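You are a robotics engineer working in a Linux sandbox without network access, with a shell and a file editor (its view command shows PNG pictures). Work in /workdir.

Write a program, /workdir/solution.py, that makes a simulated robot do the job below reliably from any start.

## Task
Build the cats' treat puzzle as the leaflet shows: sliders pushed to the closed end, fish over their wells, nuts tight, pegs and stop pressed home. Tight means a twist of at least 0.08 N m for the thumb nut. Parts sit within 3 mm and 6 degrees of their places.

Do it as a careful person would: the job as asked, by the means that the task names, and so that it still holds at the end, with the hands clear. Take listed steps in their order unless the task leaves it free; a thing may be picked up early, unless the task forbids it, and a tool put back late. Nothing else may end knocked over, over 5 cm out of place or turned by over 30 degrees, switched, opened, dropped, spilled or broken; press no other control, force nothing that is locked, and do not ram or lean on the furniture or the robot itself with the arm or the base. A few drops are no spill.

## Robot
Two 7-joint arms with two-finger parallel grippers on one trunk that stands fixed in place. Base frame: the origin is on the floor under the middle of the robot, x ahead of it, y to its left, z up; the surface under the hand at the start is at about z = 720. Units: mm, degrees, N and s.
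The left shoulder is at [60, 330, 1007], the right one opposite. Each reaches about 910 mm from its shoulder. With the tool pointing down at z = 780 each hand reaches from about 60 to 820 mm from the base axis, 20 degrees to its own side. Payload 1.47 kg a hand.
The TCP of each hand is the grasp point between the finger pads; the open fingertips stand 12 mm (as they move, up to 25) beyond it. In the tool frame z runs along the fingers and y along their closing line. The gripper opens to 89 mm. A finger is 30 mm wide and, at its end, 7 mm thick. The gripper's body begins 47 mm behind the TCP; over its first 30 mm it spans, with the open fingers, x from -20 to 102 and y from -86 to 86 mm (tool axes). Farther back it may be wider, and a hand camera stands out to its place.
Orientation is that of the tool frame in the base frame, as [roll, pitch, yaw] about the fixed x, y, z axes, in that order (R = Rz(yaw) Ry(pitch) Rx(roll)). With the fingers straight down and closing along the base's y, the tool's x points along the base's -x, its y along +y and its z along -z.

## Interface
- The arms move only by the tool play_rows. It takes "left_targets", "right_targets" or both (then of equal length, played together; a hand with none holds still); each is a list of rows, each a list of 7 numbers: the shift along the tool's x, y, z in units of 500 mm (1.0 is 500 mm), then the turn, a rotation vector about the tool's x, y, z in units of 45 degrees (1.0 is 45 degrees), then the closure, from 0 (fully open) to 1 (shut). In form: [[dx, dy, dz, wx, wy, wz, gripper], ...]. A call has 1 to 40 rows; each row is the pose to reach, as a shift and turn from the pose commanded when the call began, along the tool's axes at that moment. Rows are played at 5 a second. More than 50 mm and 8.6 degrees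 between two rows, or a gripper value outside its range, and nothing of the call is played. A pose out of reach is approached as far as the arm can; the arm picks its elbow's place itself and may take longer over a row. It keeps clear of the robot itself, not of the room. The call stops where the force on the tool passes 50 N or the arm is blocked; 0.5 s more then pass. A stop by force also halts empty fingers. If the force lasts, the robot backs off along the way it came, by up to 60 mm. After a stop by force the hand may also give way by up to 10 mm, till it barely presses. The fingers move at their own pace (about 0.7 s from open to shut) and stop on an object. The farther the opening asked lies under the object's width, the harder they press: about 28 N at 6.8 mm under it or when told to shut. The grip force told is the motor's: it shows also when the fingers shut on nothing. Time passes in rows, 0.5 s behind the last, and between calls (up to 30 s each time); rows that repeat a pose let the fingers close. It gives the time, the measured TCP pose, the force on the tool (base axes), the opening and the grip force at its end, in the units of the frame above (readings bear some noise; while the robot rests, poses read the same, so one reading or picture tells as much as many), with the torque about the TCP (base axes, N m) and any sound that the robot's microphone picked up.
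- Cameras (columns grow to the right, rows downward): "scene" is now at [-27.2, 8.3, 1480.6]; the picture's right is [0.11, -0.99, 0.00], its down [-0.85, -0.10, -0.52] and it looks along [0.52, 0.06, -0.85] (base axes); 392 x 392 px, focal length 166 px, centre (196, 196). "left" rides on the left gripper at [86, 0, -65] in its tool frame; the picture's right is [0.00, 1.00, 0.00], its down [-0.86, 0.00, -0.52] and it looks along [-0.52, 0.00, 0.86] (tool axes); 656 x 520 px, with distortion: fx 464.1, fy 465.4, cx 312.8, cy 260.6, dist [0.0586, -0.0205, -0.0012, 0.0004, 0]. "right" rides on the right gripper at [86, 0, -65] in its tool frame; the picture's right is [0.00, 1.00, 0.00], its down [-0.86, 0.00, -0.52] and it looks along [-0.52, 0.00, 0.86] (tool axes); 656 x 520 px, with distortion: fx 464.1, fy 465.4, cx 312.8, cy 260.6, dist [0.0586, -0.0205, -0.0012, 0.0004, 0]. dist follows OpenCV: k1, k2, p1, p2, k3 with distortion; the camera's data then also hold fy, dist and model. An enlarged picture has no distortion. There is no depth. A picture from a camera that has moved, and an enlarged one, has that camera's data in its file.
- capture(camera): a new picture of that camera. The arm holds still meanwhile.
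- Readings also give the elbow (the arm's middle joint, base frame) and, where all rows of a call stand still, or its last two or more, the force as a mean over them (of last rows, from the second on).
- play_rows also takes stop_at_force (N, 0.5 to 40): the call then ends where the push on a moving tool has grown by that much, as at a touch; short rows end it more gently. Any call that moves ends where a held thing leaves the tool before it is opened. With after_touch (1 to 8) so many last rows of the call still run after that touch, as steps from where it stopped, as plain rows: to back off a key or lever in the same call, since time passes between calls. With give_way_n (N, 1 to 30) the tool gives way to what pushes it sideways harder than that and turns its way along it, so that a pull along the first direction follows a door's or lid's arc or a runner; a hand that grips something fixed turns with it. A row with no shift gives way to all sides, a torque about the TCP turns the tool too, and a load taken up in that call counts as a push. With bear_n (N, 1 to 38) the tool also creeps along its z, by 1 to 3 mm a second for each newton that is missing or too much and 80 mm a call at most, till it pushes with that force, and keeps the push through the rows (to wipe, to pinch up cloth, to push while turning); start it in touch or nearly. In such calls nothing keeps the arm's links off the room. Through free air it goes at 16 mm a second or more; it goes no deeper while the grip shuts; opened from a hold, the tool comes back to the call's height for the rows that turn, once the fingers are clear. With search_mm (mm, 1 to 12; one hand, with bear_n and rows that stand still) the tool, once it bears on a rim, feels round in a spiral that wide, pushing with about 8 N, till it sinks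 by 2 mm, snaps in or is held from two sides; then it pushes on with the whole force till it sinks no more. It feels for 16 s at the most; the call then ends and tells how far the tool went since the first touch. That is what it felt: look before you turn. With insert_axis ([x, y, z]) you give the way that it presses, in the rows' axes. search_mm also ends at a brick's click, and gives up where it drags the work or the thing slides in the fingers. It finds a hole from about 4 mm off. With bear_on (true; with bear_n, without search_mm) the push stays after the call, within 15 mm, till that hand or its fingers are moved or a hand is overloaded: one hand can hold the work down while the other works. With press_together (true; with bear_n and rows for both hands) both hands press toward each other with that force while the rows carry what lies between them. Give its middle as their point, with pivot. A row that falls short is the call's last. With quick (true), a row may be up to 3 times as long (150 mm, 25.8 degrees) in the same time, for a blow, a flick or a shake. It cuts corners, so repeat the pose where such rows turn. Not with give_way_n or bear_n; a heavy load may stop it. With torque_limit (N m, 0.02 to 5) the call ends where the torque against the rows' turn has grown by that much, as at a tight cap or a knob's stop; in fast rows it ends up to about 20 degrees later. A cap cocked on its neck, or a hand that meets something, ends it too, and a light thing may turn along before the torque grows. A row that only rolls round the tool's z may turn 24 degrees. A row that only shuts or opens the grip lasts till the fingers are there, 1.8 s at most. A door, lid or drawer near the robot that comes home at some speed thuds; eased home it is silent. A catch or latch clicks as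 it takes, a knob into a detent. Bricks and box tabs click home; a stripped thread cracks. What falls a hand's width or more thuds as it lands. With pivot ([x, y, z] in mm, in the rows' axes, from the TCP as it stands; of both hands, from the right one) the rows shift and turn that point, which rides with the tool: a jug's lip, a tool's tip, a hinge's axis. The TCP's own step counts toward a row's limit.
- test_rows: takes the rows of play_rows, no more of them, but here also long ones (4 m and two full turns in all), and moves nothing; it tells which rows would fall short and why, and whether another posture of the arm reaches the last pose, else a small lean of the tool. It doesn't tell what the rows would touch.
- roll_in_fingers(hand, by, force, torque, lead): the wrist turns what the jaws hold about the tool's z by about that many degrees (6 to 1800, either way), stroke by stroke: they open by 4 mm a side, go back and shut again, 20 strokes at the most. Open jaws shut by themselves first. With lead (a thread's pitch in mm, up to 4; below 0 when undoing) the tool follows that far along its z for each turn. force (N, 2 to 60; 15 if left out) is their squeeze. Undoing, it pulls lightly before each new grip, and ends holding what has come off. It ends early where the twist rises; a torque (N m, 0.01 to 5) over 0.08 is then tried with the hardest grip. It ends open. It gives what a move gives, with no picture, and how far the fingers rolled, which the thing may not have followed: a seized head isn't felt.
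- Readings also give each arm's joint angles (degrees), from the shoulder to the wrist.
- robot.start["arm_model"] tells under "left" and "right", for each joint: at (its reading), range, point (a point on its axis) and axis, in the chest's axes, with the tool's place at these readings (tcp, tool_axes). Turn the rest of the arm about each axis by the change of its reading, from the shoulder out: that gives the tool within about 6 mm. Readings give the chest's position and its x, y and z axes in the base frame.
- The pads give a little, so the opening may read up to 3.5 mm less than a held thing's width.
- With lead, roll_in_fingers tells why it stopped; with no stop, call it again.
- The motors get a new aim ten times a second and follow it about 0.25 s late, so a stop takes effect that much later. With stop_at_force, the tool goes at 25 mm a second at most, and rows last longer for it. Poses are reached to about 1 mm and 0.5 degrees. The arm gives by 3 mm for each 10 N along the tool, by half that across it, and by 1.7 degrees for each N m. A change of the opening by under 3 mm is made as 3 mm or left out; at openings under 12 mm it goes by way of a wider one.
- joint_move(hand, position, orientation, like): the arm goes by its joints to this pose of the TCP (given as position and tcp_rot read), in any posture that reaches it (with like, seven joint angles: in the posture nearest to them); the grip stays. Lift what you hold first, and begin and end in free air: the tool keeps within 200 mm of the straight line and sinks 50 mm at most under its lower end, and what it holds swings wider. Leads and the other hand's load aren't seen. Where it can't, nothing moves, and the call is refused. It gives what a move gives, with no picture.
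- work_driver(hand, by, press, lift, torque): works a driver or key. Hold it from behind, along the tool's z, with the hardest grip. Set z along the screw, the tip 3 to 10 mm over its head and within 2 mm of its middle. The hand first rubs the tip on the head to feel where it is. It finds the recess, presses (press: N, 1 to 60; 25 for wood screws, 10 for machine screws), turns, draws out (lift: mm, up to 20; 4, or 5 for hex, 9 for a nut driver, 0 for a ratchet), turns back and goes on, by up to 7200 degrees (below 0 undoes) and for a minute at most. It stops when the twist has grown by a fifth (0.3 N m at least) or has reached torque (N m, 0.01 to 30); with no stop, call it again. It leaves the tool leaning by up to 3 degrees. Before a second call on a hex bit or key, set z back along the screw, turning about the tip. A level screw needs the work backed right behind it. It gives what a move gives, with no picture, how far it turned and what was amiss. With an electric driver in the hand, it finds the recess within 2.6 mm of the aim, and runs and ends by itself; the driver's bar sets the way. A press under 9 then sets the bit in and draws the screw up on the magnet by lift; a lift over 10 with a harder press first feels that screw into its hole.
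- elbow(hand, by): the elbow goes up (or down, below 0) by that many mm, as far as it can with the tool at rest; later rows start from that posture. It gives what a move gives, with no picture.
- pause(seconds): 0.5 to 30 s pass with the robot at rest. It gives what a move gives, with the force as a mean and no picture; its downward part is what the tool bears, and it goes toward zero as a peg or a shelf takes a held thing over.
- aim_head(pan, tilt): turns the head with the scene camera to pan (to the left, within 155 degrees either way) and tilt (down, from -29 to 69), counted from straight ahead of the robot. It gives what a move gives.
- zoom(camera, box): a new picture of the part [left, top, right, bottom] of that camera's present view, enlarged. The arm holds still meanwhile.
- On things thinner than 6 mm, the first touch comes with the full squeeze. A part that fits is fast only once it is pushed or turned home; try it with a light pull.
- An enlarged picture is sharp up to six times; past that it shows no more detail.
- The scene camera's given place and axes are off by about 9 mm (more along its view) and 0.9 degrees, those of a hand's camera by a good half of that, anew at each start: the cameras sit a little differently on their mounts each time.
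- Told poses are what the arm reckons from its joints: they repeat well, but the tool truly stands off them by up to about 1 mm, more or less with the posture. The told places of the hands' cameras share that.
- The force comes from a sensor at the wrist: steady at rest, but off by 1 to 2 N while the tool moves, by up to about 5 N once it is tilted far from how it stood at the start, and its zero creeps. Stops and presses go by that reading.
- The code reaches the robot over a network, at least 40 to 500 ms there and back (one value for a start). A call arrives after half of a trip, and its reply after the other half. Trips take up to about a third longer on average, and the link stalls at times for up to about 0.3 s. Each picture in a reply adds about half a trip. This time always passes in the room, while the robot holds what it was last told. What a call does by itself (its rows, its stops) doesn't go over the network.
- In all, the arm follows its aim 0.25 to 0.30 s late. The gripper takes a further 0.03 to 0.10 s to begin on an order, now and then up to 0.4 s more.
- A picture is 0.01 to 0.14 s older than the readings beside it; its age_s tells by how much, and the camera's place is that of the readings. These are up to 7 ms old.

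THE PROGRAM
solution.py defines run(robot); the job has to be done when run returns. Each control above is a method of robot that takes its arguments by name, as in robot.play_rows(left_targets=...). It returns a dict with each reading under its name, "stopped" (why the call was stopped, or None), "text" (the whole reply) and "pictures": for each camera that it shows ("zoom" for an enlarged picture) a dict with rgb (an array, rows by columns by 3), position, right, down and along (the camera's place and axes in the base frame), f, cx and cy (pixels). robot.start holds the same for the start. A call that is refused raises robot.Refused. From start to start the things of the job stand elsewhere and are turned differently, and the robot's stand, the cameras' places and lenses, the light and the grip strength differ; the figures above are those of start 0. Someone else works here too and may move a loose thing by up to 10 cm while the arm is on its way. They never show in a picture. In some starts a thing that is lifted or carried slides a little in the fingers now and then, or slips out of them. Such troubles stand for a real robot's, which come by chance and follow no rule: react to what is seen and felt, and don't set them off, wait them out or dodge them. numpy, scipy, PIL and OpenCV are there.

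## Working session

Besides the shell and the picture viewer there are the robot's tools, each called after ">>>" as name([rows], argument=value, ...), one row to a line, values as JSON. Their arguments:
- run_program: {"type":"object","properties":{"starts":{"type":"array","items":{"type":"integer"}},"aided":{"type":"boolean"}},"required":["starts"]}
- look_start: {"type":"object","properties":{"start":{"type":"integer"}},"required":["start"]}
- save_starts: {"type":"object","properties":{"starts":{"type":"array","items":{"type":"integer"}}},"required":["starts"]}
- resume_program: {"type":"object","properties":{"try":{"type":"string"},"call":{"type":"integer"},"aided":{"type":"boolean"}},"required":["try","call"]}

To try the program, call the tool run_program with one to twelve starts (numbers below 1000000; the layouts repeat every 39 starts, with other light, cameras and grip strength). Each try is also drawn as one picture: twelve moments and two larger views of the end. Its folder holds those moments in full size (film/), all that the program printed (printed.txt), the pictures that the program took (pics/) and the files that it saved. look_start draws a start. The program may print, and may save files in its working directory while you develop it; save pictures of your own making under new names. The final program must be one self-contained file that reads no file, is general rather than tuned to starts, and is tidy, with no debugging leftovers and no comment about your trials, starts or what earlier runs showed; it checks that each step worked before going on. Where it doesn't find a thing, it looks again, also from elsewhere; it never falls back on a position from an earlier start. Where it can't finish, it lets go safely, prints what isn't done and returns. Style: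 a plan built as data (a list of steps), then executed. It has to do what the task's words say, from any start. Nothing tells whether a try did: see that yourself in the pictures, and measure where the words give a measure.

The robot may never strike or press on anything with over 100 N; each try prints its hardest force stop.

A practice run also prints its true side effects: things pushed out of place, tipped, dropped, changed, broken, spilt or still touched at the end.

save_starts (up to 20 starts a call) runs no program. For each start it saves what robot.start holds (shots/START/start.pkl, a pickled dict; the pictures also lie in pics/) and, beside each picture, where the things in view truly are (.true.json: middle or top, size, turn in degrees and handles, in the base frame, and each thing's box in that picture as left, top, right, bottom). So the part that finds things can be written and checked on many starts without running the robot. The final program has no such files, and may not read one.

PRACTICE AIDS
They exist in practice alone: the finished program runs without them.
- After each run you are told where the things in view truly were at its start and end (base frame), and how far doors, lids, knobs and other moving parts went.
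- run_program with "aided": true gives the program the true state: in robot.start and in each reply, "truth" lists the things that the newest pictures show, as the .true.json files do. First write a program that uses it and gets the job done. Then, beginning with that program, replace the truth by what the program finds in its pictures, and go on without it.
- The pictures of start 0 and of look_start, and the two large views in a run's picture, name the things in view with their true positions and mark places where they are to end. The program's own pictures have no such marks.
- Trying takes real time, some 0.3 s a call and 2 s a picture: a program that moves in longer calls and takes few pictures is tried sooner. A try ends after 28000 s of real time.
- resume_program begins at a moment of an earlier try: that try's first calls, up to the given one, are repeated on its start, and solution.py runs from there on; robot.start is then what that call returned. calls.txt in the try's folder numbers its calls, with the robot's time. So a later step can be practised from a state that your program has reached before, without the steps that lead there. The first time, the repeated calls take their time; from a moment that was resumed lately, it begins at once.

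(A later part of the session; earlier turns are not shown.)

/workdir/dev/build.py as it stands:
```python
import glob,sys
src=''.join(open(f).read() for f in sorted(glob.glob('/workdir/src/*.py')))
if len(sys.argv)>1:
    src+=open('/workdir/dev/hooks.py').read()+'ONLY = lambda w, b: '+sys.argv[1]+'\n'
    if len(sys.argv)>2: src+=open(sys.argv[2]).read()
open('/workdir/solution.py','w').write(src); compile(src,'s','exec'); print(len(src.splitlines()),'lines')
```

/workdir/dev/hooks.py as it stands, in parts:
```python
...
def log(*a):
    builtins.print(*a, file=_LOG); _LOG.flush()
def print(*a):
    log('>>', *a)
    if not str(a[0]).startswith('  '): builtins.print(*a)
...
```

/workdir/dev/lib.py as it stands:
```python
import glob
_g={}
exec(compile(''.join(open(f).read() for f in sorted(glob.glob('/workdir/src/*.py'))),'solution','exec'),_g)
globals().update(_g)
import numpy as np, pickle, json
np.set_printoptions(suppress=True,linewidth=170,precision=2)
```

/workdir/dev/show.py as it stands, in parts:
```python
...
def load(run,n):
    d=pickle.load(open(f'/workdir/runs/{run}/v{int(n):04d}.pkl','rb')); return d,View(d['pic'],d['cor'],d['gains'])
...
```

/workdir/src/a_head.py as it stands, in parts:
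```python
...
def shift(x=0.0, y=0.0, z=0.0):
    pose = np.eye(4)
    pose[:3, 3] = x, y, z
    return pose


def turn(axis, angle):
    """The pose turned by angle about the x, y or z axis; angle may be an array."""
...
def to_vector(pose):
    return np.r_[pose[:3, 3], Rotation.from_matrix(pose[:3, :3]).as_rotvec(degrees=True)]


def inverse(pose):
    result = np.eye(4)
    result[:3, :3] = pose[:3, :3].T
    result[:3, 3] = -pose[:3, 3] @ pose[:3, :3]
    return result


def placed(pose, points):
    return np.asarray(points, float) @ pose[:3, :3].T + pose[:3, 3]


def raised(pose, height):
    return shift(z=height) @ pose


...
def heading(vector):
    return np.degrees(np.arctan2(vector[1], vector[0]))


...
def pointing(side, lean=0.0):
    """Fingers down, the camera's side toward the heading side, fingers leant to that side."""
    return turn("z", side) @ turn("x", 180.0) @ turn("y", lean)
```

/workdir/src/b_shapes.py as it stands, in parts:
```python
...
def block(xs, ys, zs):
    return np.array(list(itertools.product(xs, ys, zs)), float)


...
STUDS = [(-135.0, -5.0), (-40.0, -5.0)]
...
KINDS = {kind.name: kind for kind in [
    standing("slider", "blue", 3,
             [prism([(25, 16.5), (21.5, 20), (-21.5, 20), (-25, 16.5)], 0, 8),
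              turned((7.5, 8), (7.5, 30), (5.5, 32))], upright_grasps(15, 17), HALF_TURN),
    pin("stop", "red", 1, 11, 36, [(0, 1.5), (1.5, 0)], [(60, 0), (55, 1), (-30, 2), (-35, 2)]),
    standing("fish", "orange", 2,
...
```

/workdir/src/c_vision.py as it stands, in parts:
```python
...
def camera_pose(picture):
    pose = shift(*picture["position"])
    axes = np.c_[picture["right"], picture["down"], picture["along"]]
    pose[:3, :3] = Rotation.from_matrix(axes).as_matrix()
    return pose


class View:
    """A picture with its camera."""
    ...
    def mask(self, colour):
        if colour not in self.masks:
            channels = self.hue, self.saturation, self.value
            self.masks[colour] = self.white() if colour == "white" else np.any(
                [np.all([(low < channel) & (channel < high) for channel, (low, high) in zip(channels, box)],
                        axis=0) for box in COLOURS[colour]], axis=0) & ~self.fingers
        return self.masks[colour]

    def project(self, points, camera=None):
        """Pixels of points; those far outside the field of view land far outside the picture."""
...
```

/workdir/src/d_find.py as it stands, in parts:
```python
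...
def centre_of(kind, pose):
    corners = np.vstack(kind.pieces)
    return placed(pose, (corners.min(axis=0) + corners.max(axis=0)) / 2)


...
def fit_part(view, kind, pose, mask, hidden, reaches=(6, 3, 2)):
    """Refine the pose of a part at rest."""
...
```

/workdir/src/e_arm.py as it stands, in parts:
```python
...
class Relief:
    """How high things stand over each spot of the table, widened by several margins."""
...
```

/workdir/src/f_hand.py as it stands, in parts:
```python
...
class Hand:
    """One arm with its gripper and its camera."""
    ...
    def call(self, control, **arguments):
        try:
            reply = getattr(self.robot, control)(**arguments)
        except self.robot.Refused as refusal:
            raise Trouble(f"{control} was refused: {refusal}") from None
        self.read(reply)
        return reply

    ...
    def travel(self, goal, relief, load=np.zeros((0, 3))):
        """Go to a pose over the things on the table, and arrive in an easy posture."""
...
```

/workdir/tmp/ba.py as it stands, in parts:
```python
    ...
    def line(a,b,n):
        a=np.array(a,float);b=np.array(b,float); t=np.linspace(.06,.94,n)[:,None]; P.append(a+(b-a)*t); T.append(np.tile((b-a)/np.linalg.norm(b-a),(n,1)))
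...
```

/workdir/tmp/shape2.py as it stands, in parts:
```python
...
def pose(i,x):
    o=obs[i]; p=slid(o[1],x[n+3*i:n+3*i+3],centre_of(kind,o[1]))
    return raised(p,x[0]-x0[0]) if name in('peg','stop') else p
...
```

View /workdir/tmp/a.png

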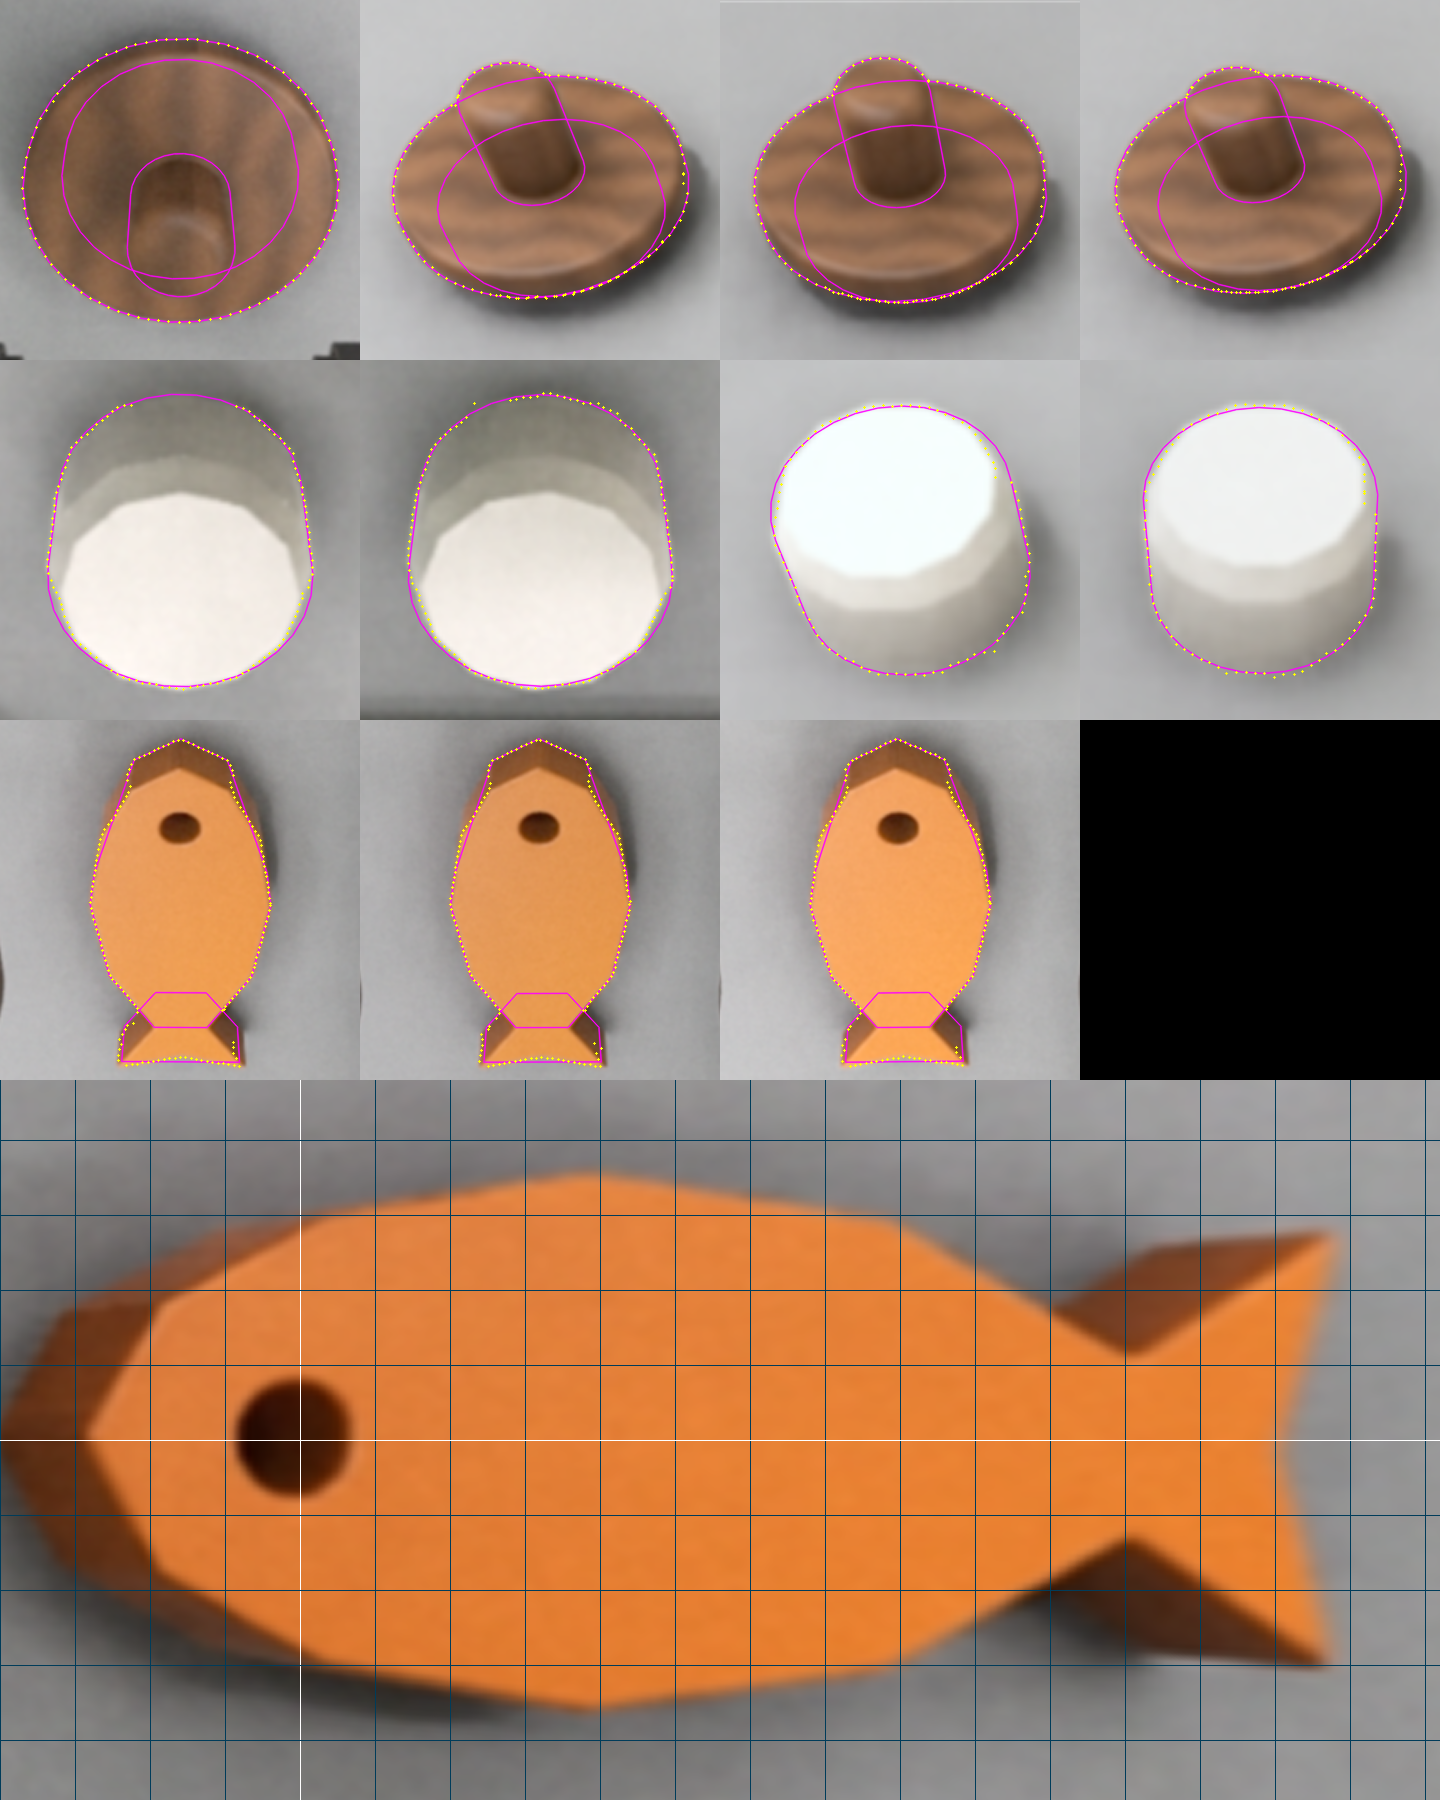

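```bash
cd /workdir; export OPENBLAS_NUM_THREADS=1; python - <<'E'
import sys,glob; sys.path.insert(0,'/workdir/dev')
from show import *
tiles=[]
def rect(v,p,zr,w,S=16,grid=True):
    # plane through the axis, facing the camera
    e=placed(inverse(p),v.pose[:3,3]); p=p@turn('z',heading(e))
    zs,ys=np.meshgrid(np.arange(zr[0],zr[1],1/S),np.arange(-w,w,1/S))
    px=v.project(placed(p,np.stack([0*zs,ys,zs],-1))).astype('f4')
    im=cv2.remap((255*(v.rgb.clip(0,255)/255)**.7).astype('u1'),px[...,0],px[...,1],cv2.INTER_CUBIC)[...,::-1].copy()
    for x in range(zr[0],zr[1]):
        if x%5==0: cv2.line(im,((x-zr[0])*S,0),((x-zr[0])*S,2*w*S),(255,255,255) if x%10==0 else (90,60,0),1)
    for y in (-8,-5,0,5,8): cv2.line(im,(0,(y+w)*S),(2000,(y+w)*S),(255,0,255),1)
    return im
c=[]
for f in sorted(glob.glob('runs/009*/v*.pkl')):
    d=pickle.load(open(f,'rb')); cam=camera_pose(d['pic'])
    for k,p,q in d['loose']:
        if k!='peg': continue
        e=placed(inverse(p),cam[:3,3])-[0,0,24]; l=placed(inverse(cam),centre_of(KINDS[k],p))
        if l[2]>50 and abs(l[0]/l[2])<.6 and abs(l[1]/l[2])<.45 and abs(e[2])<.3*np.linalg.norm(e): c.append((np.linalg.norm(e),f,p))
for dist,f,p in sorted(c,key=lambda a:a[0])[:3]:
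    d=pickle.load(open(f,'rb')); v=View(d['pic'],d['cor'],d['gains']); p=fit_part(v,KINDS['peg'],p,v.mask('green'),v.fingers,(12,6,3)).pose
    print(dist,f); tiles.append(rect(v,p,(-3,52),11))
d,v=load('009_start1',39)
tiles.append(rect(v,d['board']@shift(*STUDS[0],0),(15,70),11))
d,v=load('009_start10',107)
tiles.append(rect(v,d['board']@shift(*STUDS[1],0),(15,70),11))
d,v=load('009_start10',95)
tiles.append(rect(v,d['board']@shift(*STUDS[0],0),(15,70),11))
cv2.imwrite('tmp/a.png',np.hstack([np.vstack(tiles[:3]),np.vstack(tiles[3:])]))
E
```

```text
102.20066954932123 runs/009_start1/v0039.pkl
151.8322843171857 runs/009_start1/v0039.pkl
164.0260063122174 runs/009_start8/v0144.pkl
```

View /workdir/tmp/a.png

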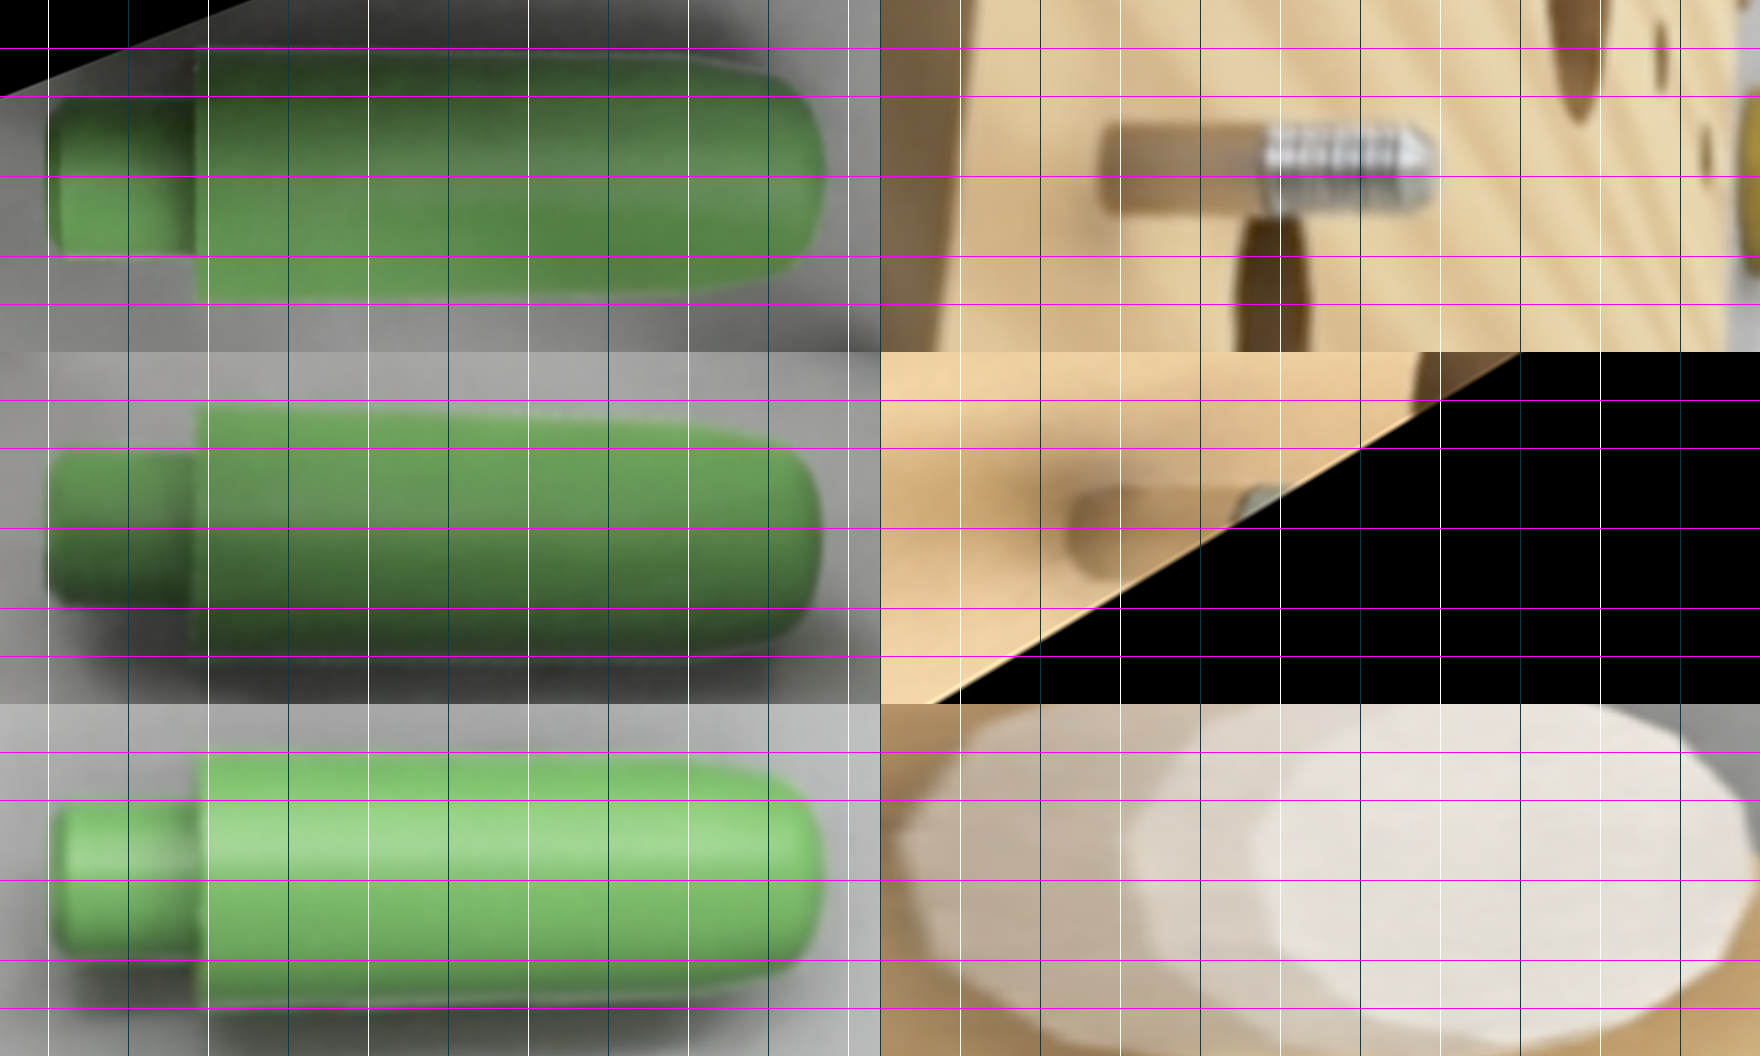

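```bash
cd /workdir; cat > tmp/x_servo.py <<'E'

def run(robot):
    rng=np.random.default_rng(1); rec=[]
    h=Hand(robot,'right'); cmd=h.pose.copy()
    def go(goal,n=1,rep=0,tag='',**o):
        nonlocal cmd
        v=to_vector(inverse(cmd)@goal)
        n=max(n,1+int(max(np.linalg.norm(v[:3])/40,np.linalg.norm(v[3:])/7.5)))
        rows=[[*(v[:3]*min(i+1,n)/n/500),*(v[3:]*min(i+1,n)/n/45),0.] for i in range(n+rep)]
        r=h.call('play_rows',right_targets=np.array(rows).tolist(),**o); old=cmd; cmd=goal
        e=h.pose[:3,3]-cmd[:3,3]; a=cmd[:3,:3]@to_vector(inverse(cmd)@h.pose)[3:]
        log(tag,'t%.1f'%r['time'],'d',(cmd[:3,3]-old[:3,3]).round(1),'err',e.round(1),'ang',a.round(1),r['stopped'] or '')
    for base in (shift(550,-50,830)@pointing(0,0),shift(580,200,850)@pointing(45,60)):
        go(base,tag='base'); go(base,tag='still'); go(base,rep=5,tag='still5')
        for s in (0.3,0.6,1.2,3):
            for i in range(5):
                go(shift(*rng.normal(size=3)*s)@cmd,tag=f'small{s}')
        for i in range(5):
            go(shift(*rng.normal(size=3)*20)@base,tag='big'); go(base,tag='back')
            for k in range(2): go(shift(*(base[:3,3]-h.pose[:3,3]))@cmd,tag='  fix')
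        for i in range(3):
            go(raised(base,15),tag='up')
            for k in range(5): go(raised(base,12-3*k),n=2,tag='  down',stop_at_force=5)
E
python dev/build.py True tmp/x_servo.py
```

```text
1619 lines
```

>>> run_program(starts=[0])

```text
start 0: the program ran to its end; ended at 200 s after 122 calls; force stops 2, the hardest at 61 N; side effects: none; picture: runs/010_start0/film.png
truly, at the start (base frame, mm): puzzle board middle [488.0, 85.0, 744.0], turned -178.0 degrees; blue slider middle [307.0, -167.0, 736.0], turned -87.0 degrees; blue slider middle [416.0, -131.0, 736.0], turned -59.0 degrees; blue slider middle [507.0, -114.0, 736.0], turned 105.0 degrees; teal cup middle [270.0, 117.0, 747.0], turned -146.0 degrees; cup lid middle [313.0, 449.0, 733.0], turned 173.0 degrees; yellow cup middle [328.0, 265.0, 741.0], turned -141.0 degrees; cup lid middle [440.0, 381.0, 733.0], turned -23.0 degrees; pink cup middle [433.0, 263.0, 736.0], turned 8.0 degrees; cup lid middle [528.0, 405.0, 733.0], turned 128.0 degrees; orange fish middle [272.0, -27.0, 725.0], turned 83.0 degrees; orange fish middle [434.0, -234.0, 725.0], turned -85.0 degrees; green peg middle [610.0, -244.0, 728.0], turned 149.0 degrees; green peg middle [603.0, -136.0, 728.0], turned 108.0 degrees; green peg middle [603.0, -382.0, 728.0], turned -176.0 degrees; green peg middle [575.0, -73.0, 728.0], turned -3.0 degrees
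truly, at the end (base frame, mm): puzzle board middle [488.0, 85.0, 744.0], turned -178.0 degrees; blue slider middle [307.0, -167.0, 736.0], turned -87.0 degrees; blue slider middle [416.0, -131.0, 736.0], turned -59.0 degrees; blue slider middle [507.0, -114.0, 736.0], turned 105.0 degrees; teal cup middle [270.0, 117.0, 747.0], turned -146.0 degrees; cup lid middle [313.0, 449.0, 733.0], turned 173.0 degrees; yellow cup middle [328.0, 265.0, 741.0], turned -141.0 degrees; cup lid middle [440.0, 381.0, 733.0], turned -23.0 degrees; pink cup middle [433.0, 263.0, 736.0], turned 8.0 degrees; cup lid middle [528.0, 405.0, 733.0], turned 128.0 degrees; orange fish middle [272.0, -27.0, 725.0], turned 83.0 degrees; orange fish middle [434.0, -234.0, 725.0], turned -85.0 degrees; green peg middle [575.0, -73.0, 728.0], turned -3.0 degrees; thumb nut middle [536.0, 509.0, 728.0], turned -32.0 degrees; thumb nut middle [617.0, 360.0, 728.0], turned 99.0 degrees; leaflet middle [801.0, 88.0, 853.0], turned -91.0 degrees
```

```bash
cd /workdir; cat runs/010_start0/log.txt | cut -c1-130
```

```text
base t4.5 d [ 105.4   77.  -210.9] err [-62.2 -45.4 123.9] ang [   0.3    0.  -105.9] 
still t5.7 d [0. 0. 0.] err [-62.5 -45.9 124.3] ang [   0.3   -0.2 -106. ] 
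still5 t8.0 d [0. 0. 0.] err [-62.5 -45.9 124.3] ang [   0.2   -0.1 -106. ] 
small0.3 t9.2 d [0.1 0.2 0.1] err [-62.6 -46.1 124.2] ang [   0.2   -0.1 -106. ] 
small0.3 t10.3 d [-0.4  0.3  0.1] err [-61.5 -46.1 123.9] ang [   0.2   -0.1 -106. ] 
small0.3 t11.6 d [-0.2  0.2  0.1] err [-61.4 -46.4 123.7] ang [   0.2   -0.1 -106. ] 
small0.3 t12.8 d [0.1 0.  0.2] err [-61.4 -46.4 123.5] ang [   0.2   -0.1 -106. ] 
small0.3 t14.0 d [-0.2 -0.  -0.1] err [-61.2 -46.4 123.6] ang [   0.2   -0.1 -106. ] 
small0.6 t15.2 d [ 0.4  0.  -0.2] err [-61.6 -46.4 123.8] ang [   0.2   -0.1 -106. ] 
small0.6 t16.4 d [-0.5 -0.2  0. ] err [-61.1 -46.2 123.8] ang [   0.2   -0.1 -106. ] 
small0.6 t17.6 d [-0.2  0.8  0.6] err [-59.9 -47.  124.2] ang [   0.2   -0.1 -106. ] 
small0.6 t18.9 d [-1.6 -1.1 -0.1] err [-58.4 -43.4 124.1] ang [   0.2   -0.1 -105.9] 
small0.6 t20.1 d [-0.3  0.1  0.1] err [-58.2 -43.7 124.1] ang [   0.2   -0.1 -106. ] 
small1.2 t21.3 d [ 2.5 -1.3 -0.5] err [-62.6 -44.4 123.7] ang [   0.2   -0.3 -105.9] 
small1.2 t22.6 d [2.5 0.8 0.8] err [-65.6 -47.5 123.9] ang [   0.3   -0.2 -105.9] 
small1.2 t23.8 d [-0.6 -2.   0.2] err [-66.4 -44.6 123.7] ang [   0.3   -0.2 -106. ] 
small1.2 t25.1 d [ 0.1 -1.5 -0.8] err [-67.7 -42.9 123.8] ang [   0.1   -0.2 -105.9] 
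small1.2 t26.3 d [-0.1 -1.1 -0.1] err [-69.  -41.8 123.8] ang [   0.3   -0.2 -105.9] 
small3 t27.5 d [ 0.3  0.1 -1.5] err [-68.8 -42.  124.3] ang [   0.3   -0.2 -105.9] 
small3 t28.8 d [1.8 2.7 1. ] err [-69.1 -46.7 124.7] ang [   0.2   -0.1 -105.9] 
small3 t30.0 d [-2.5  2.2 -1.5] err [-64.4 -47.5 124. ] ang [   0.2   -0.  -106. ] 
small3 t31.2 d [ 2.6 -3.2  2.7] err [-70.3 -45.4 123.6] ang [   0.2   -0.3 -105.9] 
small3 t32.5 d [-0.1 -3.7 -0.9] err [-74.  -40.5 123.7] ang [   0.2   -0.3 -105.9] 
big t33.7 d [ -2.8  12.3 -19.8] err [-62.6 -53.7 128.4] ang [  -0.1    0.2 -106.4] 
back t34.9 d [-1.1 -5.5 19.6] err [-67.  -45.6 128.6] ang [  -0.2    0.  -106.5] 
  fix t36.0 d [  67.    45.6 -128.6] err [-130.1 -105.7  233.3] ang [  -0.4   -0.4 -106.9] 
  fix t37.2 d [  63.1   60.1 -104.7] err [-193.5 -166.4  336.3] ang [  -0.4   -0.4 -106.9] 
big t39.9 d [-152.2 -101.7  224. ] err [-89.5  89.4 307.3] ang [   0.1   -0.3 -107.2] 
back t41.1 d [22.1 -4.   9.3] err [-121.2   72.7  306.5] ang [   0.1   -0.3 -107.2] 
  fix t44.0 d [ 121.2  -72.7 -306.5] err [-346.9   50.9  306.2] ang [   0.2   -0.3 -107.2] 
  fix t46.3 d [225.7  21.8   0.3] err [-611.3 -156.4  307.8] ang [   0.1   -0.2 -107.3] 
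big t49.7 d [-342.2   66.1  273.2] err [-103.5   85.7  306.3] ang [  -0.4   -0.2 -107.2] 
back t50.9 d [ -4.7 -15.2  33. ] err [-100.6  101.1  275.3] ang [  -0.1   -0.2 -107.2] 
  fix t53.4 d [ 100.6 -101.1 -275.3] err [-328.1  135.9  275.2] ang [   0.    -0.3 -107.1] 
  fix t56.5 d [227.5 -34.8   0.1] err [-655.4  -35.3  275.1] ang [   0.1   -0.4 -107.7] 
big t60.0 d [-323.   160.4  269.2] err [-86.6  61.7 273.4] ang [   0.1   -0.1 -107.5] 
back t61.4 d [ -5.1 -24.5   6. ] err [-103.3   97.9  272.4] ang [   0.1   -0.4 -107.5] 
  fix t64.0 d [ 103.3  -97.9 -272.4] err [-330.8  126.9  271.8] ang [   0.4   -0.3 -107.5] 
  fix t66.3 d [227.5 -29.    0.6] err [-654.2  -52.   271.7] ang [   0.4    0.  -107.5] 
big t70.5 d [-347.   141.9  276.9] err [-77.1  84.6 263.3] ang [   0.2   -0.  -107.4] 
back t71.8 d [ 16.2 -15.   -5.1] err [-112.6   88.   262.9] ang [   0.2   -0.  -107.5] 
  fix t75.3 d [ 112.6  -88.  -262.9] err [-340.8   96.   263.1] ang [   0.3   -0.  -107.4] 
  fix t77.6 d [228.2  -8.   -0.2] err [-645.8 -110.4  262. ] ang [   0.6   -0.  -107.5] 
up t81.8 d [-340.8   96.   278.1] err [-111.6   87.6  263.1] ang [   0.3    0.  -107.5] 
  down t84.0 d [ 0.  0. -3.] err [-112.1   88.7  263.5] ang [   0.3    0.  -107.5] 
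  down t85.4 d [ 0.  0. -3.] err [-112.2   88.5  263.4] ang [   0.2   -0.1 -107.5] 
  down t86.8 d [ 0.  0. -3.] err [-112.3   88.6  263.3] ang [   0.3    0.  -107.5] 
  down t88.2 d [ 0.  0. -3.] err [-112.5   88.7  263.3] ang [   0.2   -0.  -107.5] 
  down t89.6 d [ 0.  0. -3.] err [-112.    88.5  263. ] ang [   0.3    0.  -107.6] 
up t90.7 d [ 0.  0. 15.] err [-111.9   88.2  262.8] ang [   0.2   -0.  -107.5] 
  down t92.1 d [ 0.  0. -3.] err [-112.2   88.5  263.5] ang [   0.3    0.  -107.5] 
  down t93.5 d [ 0.  0. -3.] err [-112.2   88.7  263.2] ang [   0.3    0.  -107.5] 
  down t95.0 d [ 0.  0. -3.] err [-112.1   88.5  263.3] ang [   0.3    0.  -107.5] 
  down t96.4 d [ 0.  0. -3.] err [-112.6   88.6  263. ] ang [   0.2   -0.1 -107.5] 
  down t97.8 d [ 0.  0. -3.] err [-112.5   88.9  263.7] ang [   0.3    0.  -107.5] 
up t99.0 d [ 0.  0. 15.] err [-111.9   88.   263.2] ang [   0.3    0.  -107.5] 
  down t100.4 d [ 0.  0. -3.] err [-112.4   88.2  263.1] ang [   0.3   -0.1 -107.5] 
  down t101.8 d [ 0.  0. -3.] err [-112.4   88.5  263. ] ang [   0.2   -0.  -107.5] 
  down t103.2 d [ 0.  0. -3.] err [-112.3   88.5  263.6] ang [   0.3    0.  -107.5] 
  down t104.6 d [ 0.  0. -3.] err [-112.7   88.5  263.3] ang [   0.2   -0.  -107.5] 
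  down t106.1 d [ 0.  0. -3.] err [-112.5   88.6  263. ] ang [   0.2   -0.  -107.5] 
base t107.3 d [ 30. 250.  20.] err [-129.6 -167.   245. ] ang [  39.5   64.4 -133.4] 
still t108.5 d [0. 0. 0.] err [-129.5 -167.8  244.1] ang [  39.4   63.9 -133.7] 
still5 t110.7 d [0. 0. 0.] err [-129.5 -167.8  244.1] ang [  39.4   63.9 -133.7] 
small0.3 t111.9 d [ 0.3 -0.1 -0.4] err [-129.8 -167.7  244.5] ang [  39.4   63.9 -133.7] 
small0.3 t113.1 d [-0.  -0.1  0.2] err [-129.7 -167.6  244.3] ang [  39.4   63.9 -133.7] 
small0.3 t114.4 d [ 0.1 -0.5 -0.4] err [-129.9 -166.1  244.6] ang [  39.4   63.8 -133.7] 
small0.3 t115.6 d [ 0.3  0.2 -0.2] err [-130.2 -166.3  244.9] ang [  39.4   63.9 -133.7] 
small0.3 t116.8 d [-0.   0.1  0.1] err [-130.2 -166.4  244.7] ang [  39.4   63.9 -133.7] 
small0.6 t118.0 d [ 0.5  0.2 -0.1] err [-131.8 -166.8  243.8] ang [  39.4   63.9 -133.7] 
small0.6 t119.2 d [-0.2  0.6 -1.4] err [-130.4 -167.2  243.9] ang [  39.4   63.8 -133.7] 
small0.6 t120.4 d [-0.1  0.  -0.9] err [-130.5 -166.1  244.8] ang [  39.4   63.8 -133.7] 
small0.6 t121.6 d [ 0.2 -0.4  0.5] err [-130.7 -165.8  244.4] ang [  39.4   63.9 -133.7] 
small0.6 t122.8 d [-0.1  0.4  0.7] err [-130.6 -167.   243.6] ang [  39.4   63.9 -133.7] 
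small1.2 t124.1 d [ 0.5 -1.1 -1.8] err [-131.2 -164.2  245.2] ang [  39.4   63.8 -133.7] 
small1.2 t125.3 d [ 2.1 -0.1 -0.8] err [-135.4 -164.3  244.4] ang [  39.4   63.9 -133.7] 
small1.2 t126.7 d [ 0.2 -0.2  1. ] err [-135.5 -164.1  244.3] ang [  39.4   63.9 -133.7] 
small1.2 t127.9 d [ 0.   0.  -0.9] err [-135.4 -164.4  244. ] ang [  39.4   63.8 -133.7] 
small1.2 t129.1 d [ 0.6 -1.2  0.8] err [-137.3 -163.   244.3] ang [  39.4   63.9 -133.7] 
small3 t130.3 d [ 4.6 -4.6 -7.4] err [-147.1 -151.4  247.5] ang [  39.4   63.8 -133.7] 
small3 t131.5 d [ 1.9  7.6 -3. ] err [-145.1 -160.2  243.2] ang [  39.4   63.9 -133.7] 
small3 t132.6 d [-3.8  1.8 -2.5] err [-136.4 -160.3  246. ] ang [  39.4   63.8 -133.7] 
small3 t134.0 d [-1.5 -1.   1.6] err [-135.  -159.5  246.5] ang [  39.4   63.9 -133.7] 
small3 t135.3 d [-1.2  0.8 -0.5] err [-132.7 -160.2  247.1] ang [  39.4   63.8 -133.7] 
big t136.5 d [-21.1  -8.8  -3.8] err [-111.6 -151.4  250.9] ang [  39.4   63.9 -133.7] 
back t137.7 d [16.9  6.4 19. ] err [-142.6 -180.5  228.1] ang [  39.5   63.9 -133.5] 
  fix t140.5 d [ 142.6  180.5 -228.1] err [-232.8 -304.8  142.3] ang [  39.2   63.9 -133.7] 
  fix t142.2 d [ 90.2 124.3  85.8] err [-330.  -484.4   50.6] ang [  40.9   67.8 -131.9] stopped in row 4 (right hand): the force 
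big t144.8 d [-232.7 -327.3  120.4] err [-131.   -85.7  194. ] ang [  41.1   67.7 -131.5] 
back t146.1 d [-0.1 22.5 21.9] err [-122.  -138.2  169.2] ang [  41.3   67.9 -131.5] 
  fix t148.5 d [ 122.   138.2 -169.2] err [-219.8 -237.5  146.8] ang [  41.2   68.  -131.5] 
  fix t150.4 d [97.8 99.3 22.4] err [-332.5 -396.1   57.8] ang [  42.8   71.7 -130.1] stopped in row 4 (right hand): the force on 
big t153.2 d [-190.7 -238.6  145.7] err [-181.2 -142.1  247.7] ang [  43.    71.3 -129.5] 
back t154.5 d [-29.1   1.1   1.1] err [-130.4 -140.9  265.1] ang [  43.    71.5 -129.5] 
  fix t156.2 d [ 130.4  140.9 -265.1] err [-247.5 -245.5  454.7] ang [  43.6   71.4 -129.3] 
  fix t157.7 d [ 117.1  104.6 -189.6] err [-362.1 -337.6  616.7] ang [  44.3   73.5 -128.2] 
big t159.9 d [-237.3 -253.9  450.1] err [-158.8 -168.4  337.9] ang [  43.7   72.3 -129.1] 
back t161.1 d [-10.2   8.4   4.6] err [-143.7 -181.7  334.1] ang [  44.7   72.  -129.2] 
  fix t163.2 d [ 143.7  181.7 -334.1] err [-250.1 -284.7  517.7] ang [  44.7   72.3 -129.3] 
  fix t164.4 d [ 106.4  103.  -183.6] err [-353.5 -376.   679.5] ang [  45.3   74.1 -128.2] 
big t166.9 d [-241.6 -279.1  494.5] err [-158.8 -200.7  381.6] ang [  45.7   73.3 -129. ] 
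back t168.2 d [-8.5 -5.6 23.2] err [-154.2 -212.3  375.7] ang [  45.8   73.4 -129. ] 
  fix t170.7 d [ 154.2  212.3 -375.7] err [-246.  -311.8  541. ] ang [  45.7   73.1 -129. ] 
  fix t171.9 d [  91.8   99.5 -165.3] err [-334.8 -402.4  685. ] ang [  46.4   73.6 -128.4] 
up t174.8 d [-246.  -311.8  556. ] err [-163.8 -232.8  386.2] ang [  47.    73.5 -128.7] 
  down t176.2 d [ 0.  0. -3.] err [-162.7 -229.9  387.7] ang [  46.9   73.4 -128.7] 
  down t177.6 d [ 0.  0. -3.] err [-162.4 -227.1  389.6] ang [  46.9   73.4 -128.7] 
  down t179.1 d [ 0.  0. -3.] err [-161.6 -224.6  390.8] ang [  46.9   73.4 -128.7] 
  down t180.7 d [ 0.  0. -3.] err [-160.7 -222.9  392.6] ang [  47.    74.1 -128.5] 
  down t182.3 d [ 0.  0. -3.] err [-160.1 -220.2  393.7] ang [  47.    74.1 -128.5] 
up t183.5 d [ 0.  0. 15.] err [-162.4 -232.9  386.3] ang [  47.    73.8 -128.6] 
  down t184.9 d [ 0.  0. -3.] err [-163.3 -230.2  387.8] ang [  46.9   73.6 -128.6] 
  down t186.3 d [ 0.  0. -3.] err [-162.7 -226.9  389.3] ang [  46.9   73.6 -128.6] 
  down t187.8 d [ 0.  0. -3.] err [-161.6 -224.5  391.4] ang [  46.9   73.6 -128.6] 
  down t189.3 d [ 0.  0. -3.] err [-160.8 -222.3  392.5] ang [  46.9   73.6 -128.6] 
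  down t190.9 d [ 0.  0. -3.] err [-160.5 -220.   394. ] ang [  46.9   73.6 -128.6] 
up t192.0 d [ 0.  0. 15.] err [-164.  -232.7  386.1] ang [  46.9   73.7 -128.5] 
  down t193.4 d [ 0.  0. -3.] err [-162.7 -230.2  387.6] ang [  46.9   73.6 -128.6] 
  down t194.9 d [ 0.  0. -3.] err [-161.9 -227.8  389.5] ang [  46.9   73.6 -128.6] 
  down t196.5 d [ 0.  0. -3.] err [-161.5 -225.1  390.7] ang [  46.9   73.6 -128.6] 
  down t198.1 d [ 0.  0. -3.] err [-160.6 -222.6  392.8] ang [  46.9   73.6 -128.6] 
  down t199.6 d [ 0.  0. -3.] err [-160.9 -219.6  394.2] ang [  46.9   73.6 -128.6] 
```

```bash
cd /workdir; cat > tmp/x_servo.py <<'E'

def run(robot):
    rng=np.random.default_rng(1); rec=[]
    h=Hand(robot,'right'); cmd=None
    def go(goal,n=1,rep=0,tag='',**o):
        nonlocal cmd
        v=to_vector(inverse(cmd)@goal)
        n=max(n,1+int(max(np.linalg.norm(v[:3])/40,np.linalg.norm(v[3:])/7.5)))
        rows=[[*(v[:3]*min(i+1,n)/n/500),*(v[3:]*min(i+1,n)/n/45),0.] for i in range(n+rep)]
        r=h.call('play_rows',right_targets=np.array(rows).tolist(),**o); old=cmd; cmd=goal
        e=h.pose[:3,3]-cmd[:3,3]; a=cmd[:3,:3]@to_vector(inverse(cmd)@h.pose)[3:]
        log(tag,'d',(cmd[:3,3]-old[:3,3]).round(1),'err',e.round(1),'off',(h.pose[:3,3]-base[:3,3]).round(1),'ang',a.round(1),r['stopped'] or '')
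        rec.append((tag,cmd,h.pose,h.joints)); pickle.dump(rec,open('rec.pkl','wb'))
        assert np.linalg.norm(e)<8
    for base in (shift(550,-50,880)@pointing(20,0),shift(580,200,900)@pointing(45,60)):
        h.travel(base,Relief([block((0,900),(-500,500),(830,))])); cmd=base=h.pose
        go(base,rep=5,tag='still5')
        for i in range(12): go(shift(0.3,0,0)@cmd,tag='x+')
        for i in range(12): go(shift(0,0.3,0)@cmd,tag='y+')
        for i in range(8):
            go(shift(*rng.normal(size=3)*15)@base,tag='big'); go(base,tag='back')
            for k in range(2): go(shift(*(base[:3,3]-h.pose[:3,3]))@cmd,tag='  fix')
        for i in range(2):
            go(raised(base,15),tag='up')
            for k in range(5): go(raised(base,12-3*k),n=2,tag='  down',stop_at_force=5)
E
python dev/build.py True tmp/x_servo.py
```

```text
1621 lines
```

>>> run_program(starts=[0])

```text
start 0: the program ran to its end; ended at 196 s after 142 calls; force stops 0; side effects: none; picture: runs/011_start0/film.png
truly, at the start (base frame, mm): puzzle board middle [488.0, 85.0, 744.0], turned -178.0 degrees; blue slider middle [307.0, -167.0, 736.0], turned -87.0 degrees; blue slider middle [416.0, -131.0, 736.0], turned -59.0 degrees; blue slider middle [507.0, -114.0, 736.0], turned 105.0 degrees; teal cup middle [270.0, 117.0, 747.0], turned -146.0 degrees; cup lid middle [313.0, 449.0, 733.0], turned 173.0 degrees; yellow cup middle [328.0, 265.0, 741.0], turned -141.0 degrees; cup lid middle [440.0, 381.0, 733.0], turned -23.0 degrees; pink cup middle [433.0, 263.0, 736.0], turned 8.0 degrees; cup lid middle [528.0, 405.0, 733.0], turned 128.0 degrees; orange fish middle [272.0, -27.0, 725.0], turned 83.0 degrees; orange fish middle [434.0, -234.0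, 725.0], turned -85.0 degrees; green peg middle [610.0, -244.0, 728.0], turned 149.0 degrees; green peg middle [603.0, -136.0, 728.0], turned 108.0 degrees; green peg middle [603.0, -382.0, 728.0], turned -176.0 degrees; green peg middle [575.0, -73.0, 728.0], turned -3.0 degrees
truly, at the end (base frame, mm): puzzle board middle [488.0, 85.0, 744.0], turned -178.0 degrees; blue slider middle [307.0, -167.0, 736.0], turned -87.0 degrees; blue slider middle [416.0, -131.0, 736.0], turned -59.0 degrees; blue slider middle [507.0, -114.0, 736.0], turned 105.0 degrees; teal cup middle [270.0, 117.0, 747.0], turned -146.0 degrees; cup lid middle [313.0, 449.0, 733.0], turned 173.0 degrees; yellow cup middle [328.0, 265.0, 741.0], turned -141.0 degrees; cup lid middle [440.0, 381.0, 733.0], turned -23.0 degrees; pink cup middle [433.0, 263.0, 736.0], turned 8.0 degrees; cup lid middle [528.0, 405.0, 733.0], turned 128.0 degrees; orange fish middle [272.0, -27.0, 725.0], turned 83.0 degrees; orange fish middle [434.0, -234.0, 725.0], turned -85.0 degrees; green peg middle [575.0, -73.0, 728.0], turned -3.0 degrees; thumb nut middle [536.0, 509.0, 728.0], turned -32.0 degrees; thumb nut middle [617.0, 360.0, 728.0], turned 99.0 degrees; leaflet middle [801.0, 88.0, 853.0], turned -91.0 degrees
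```

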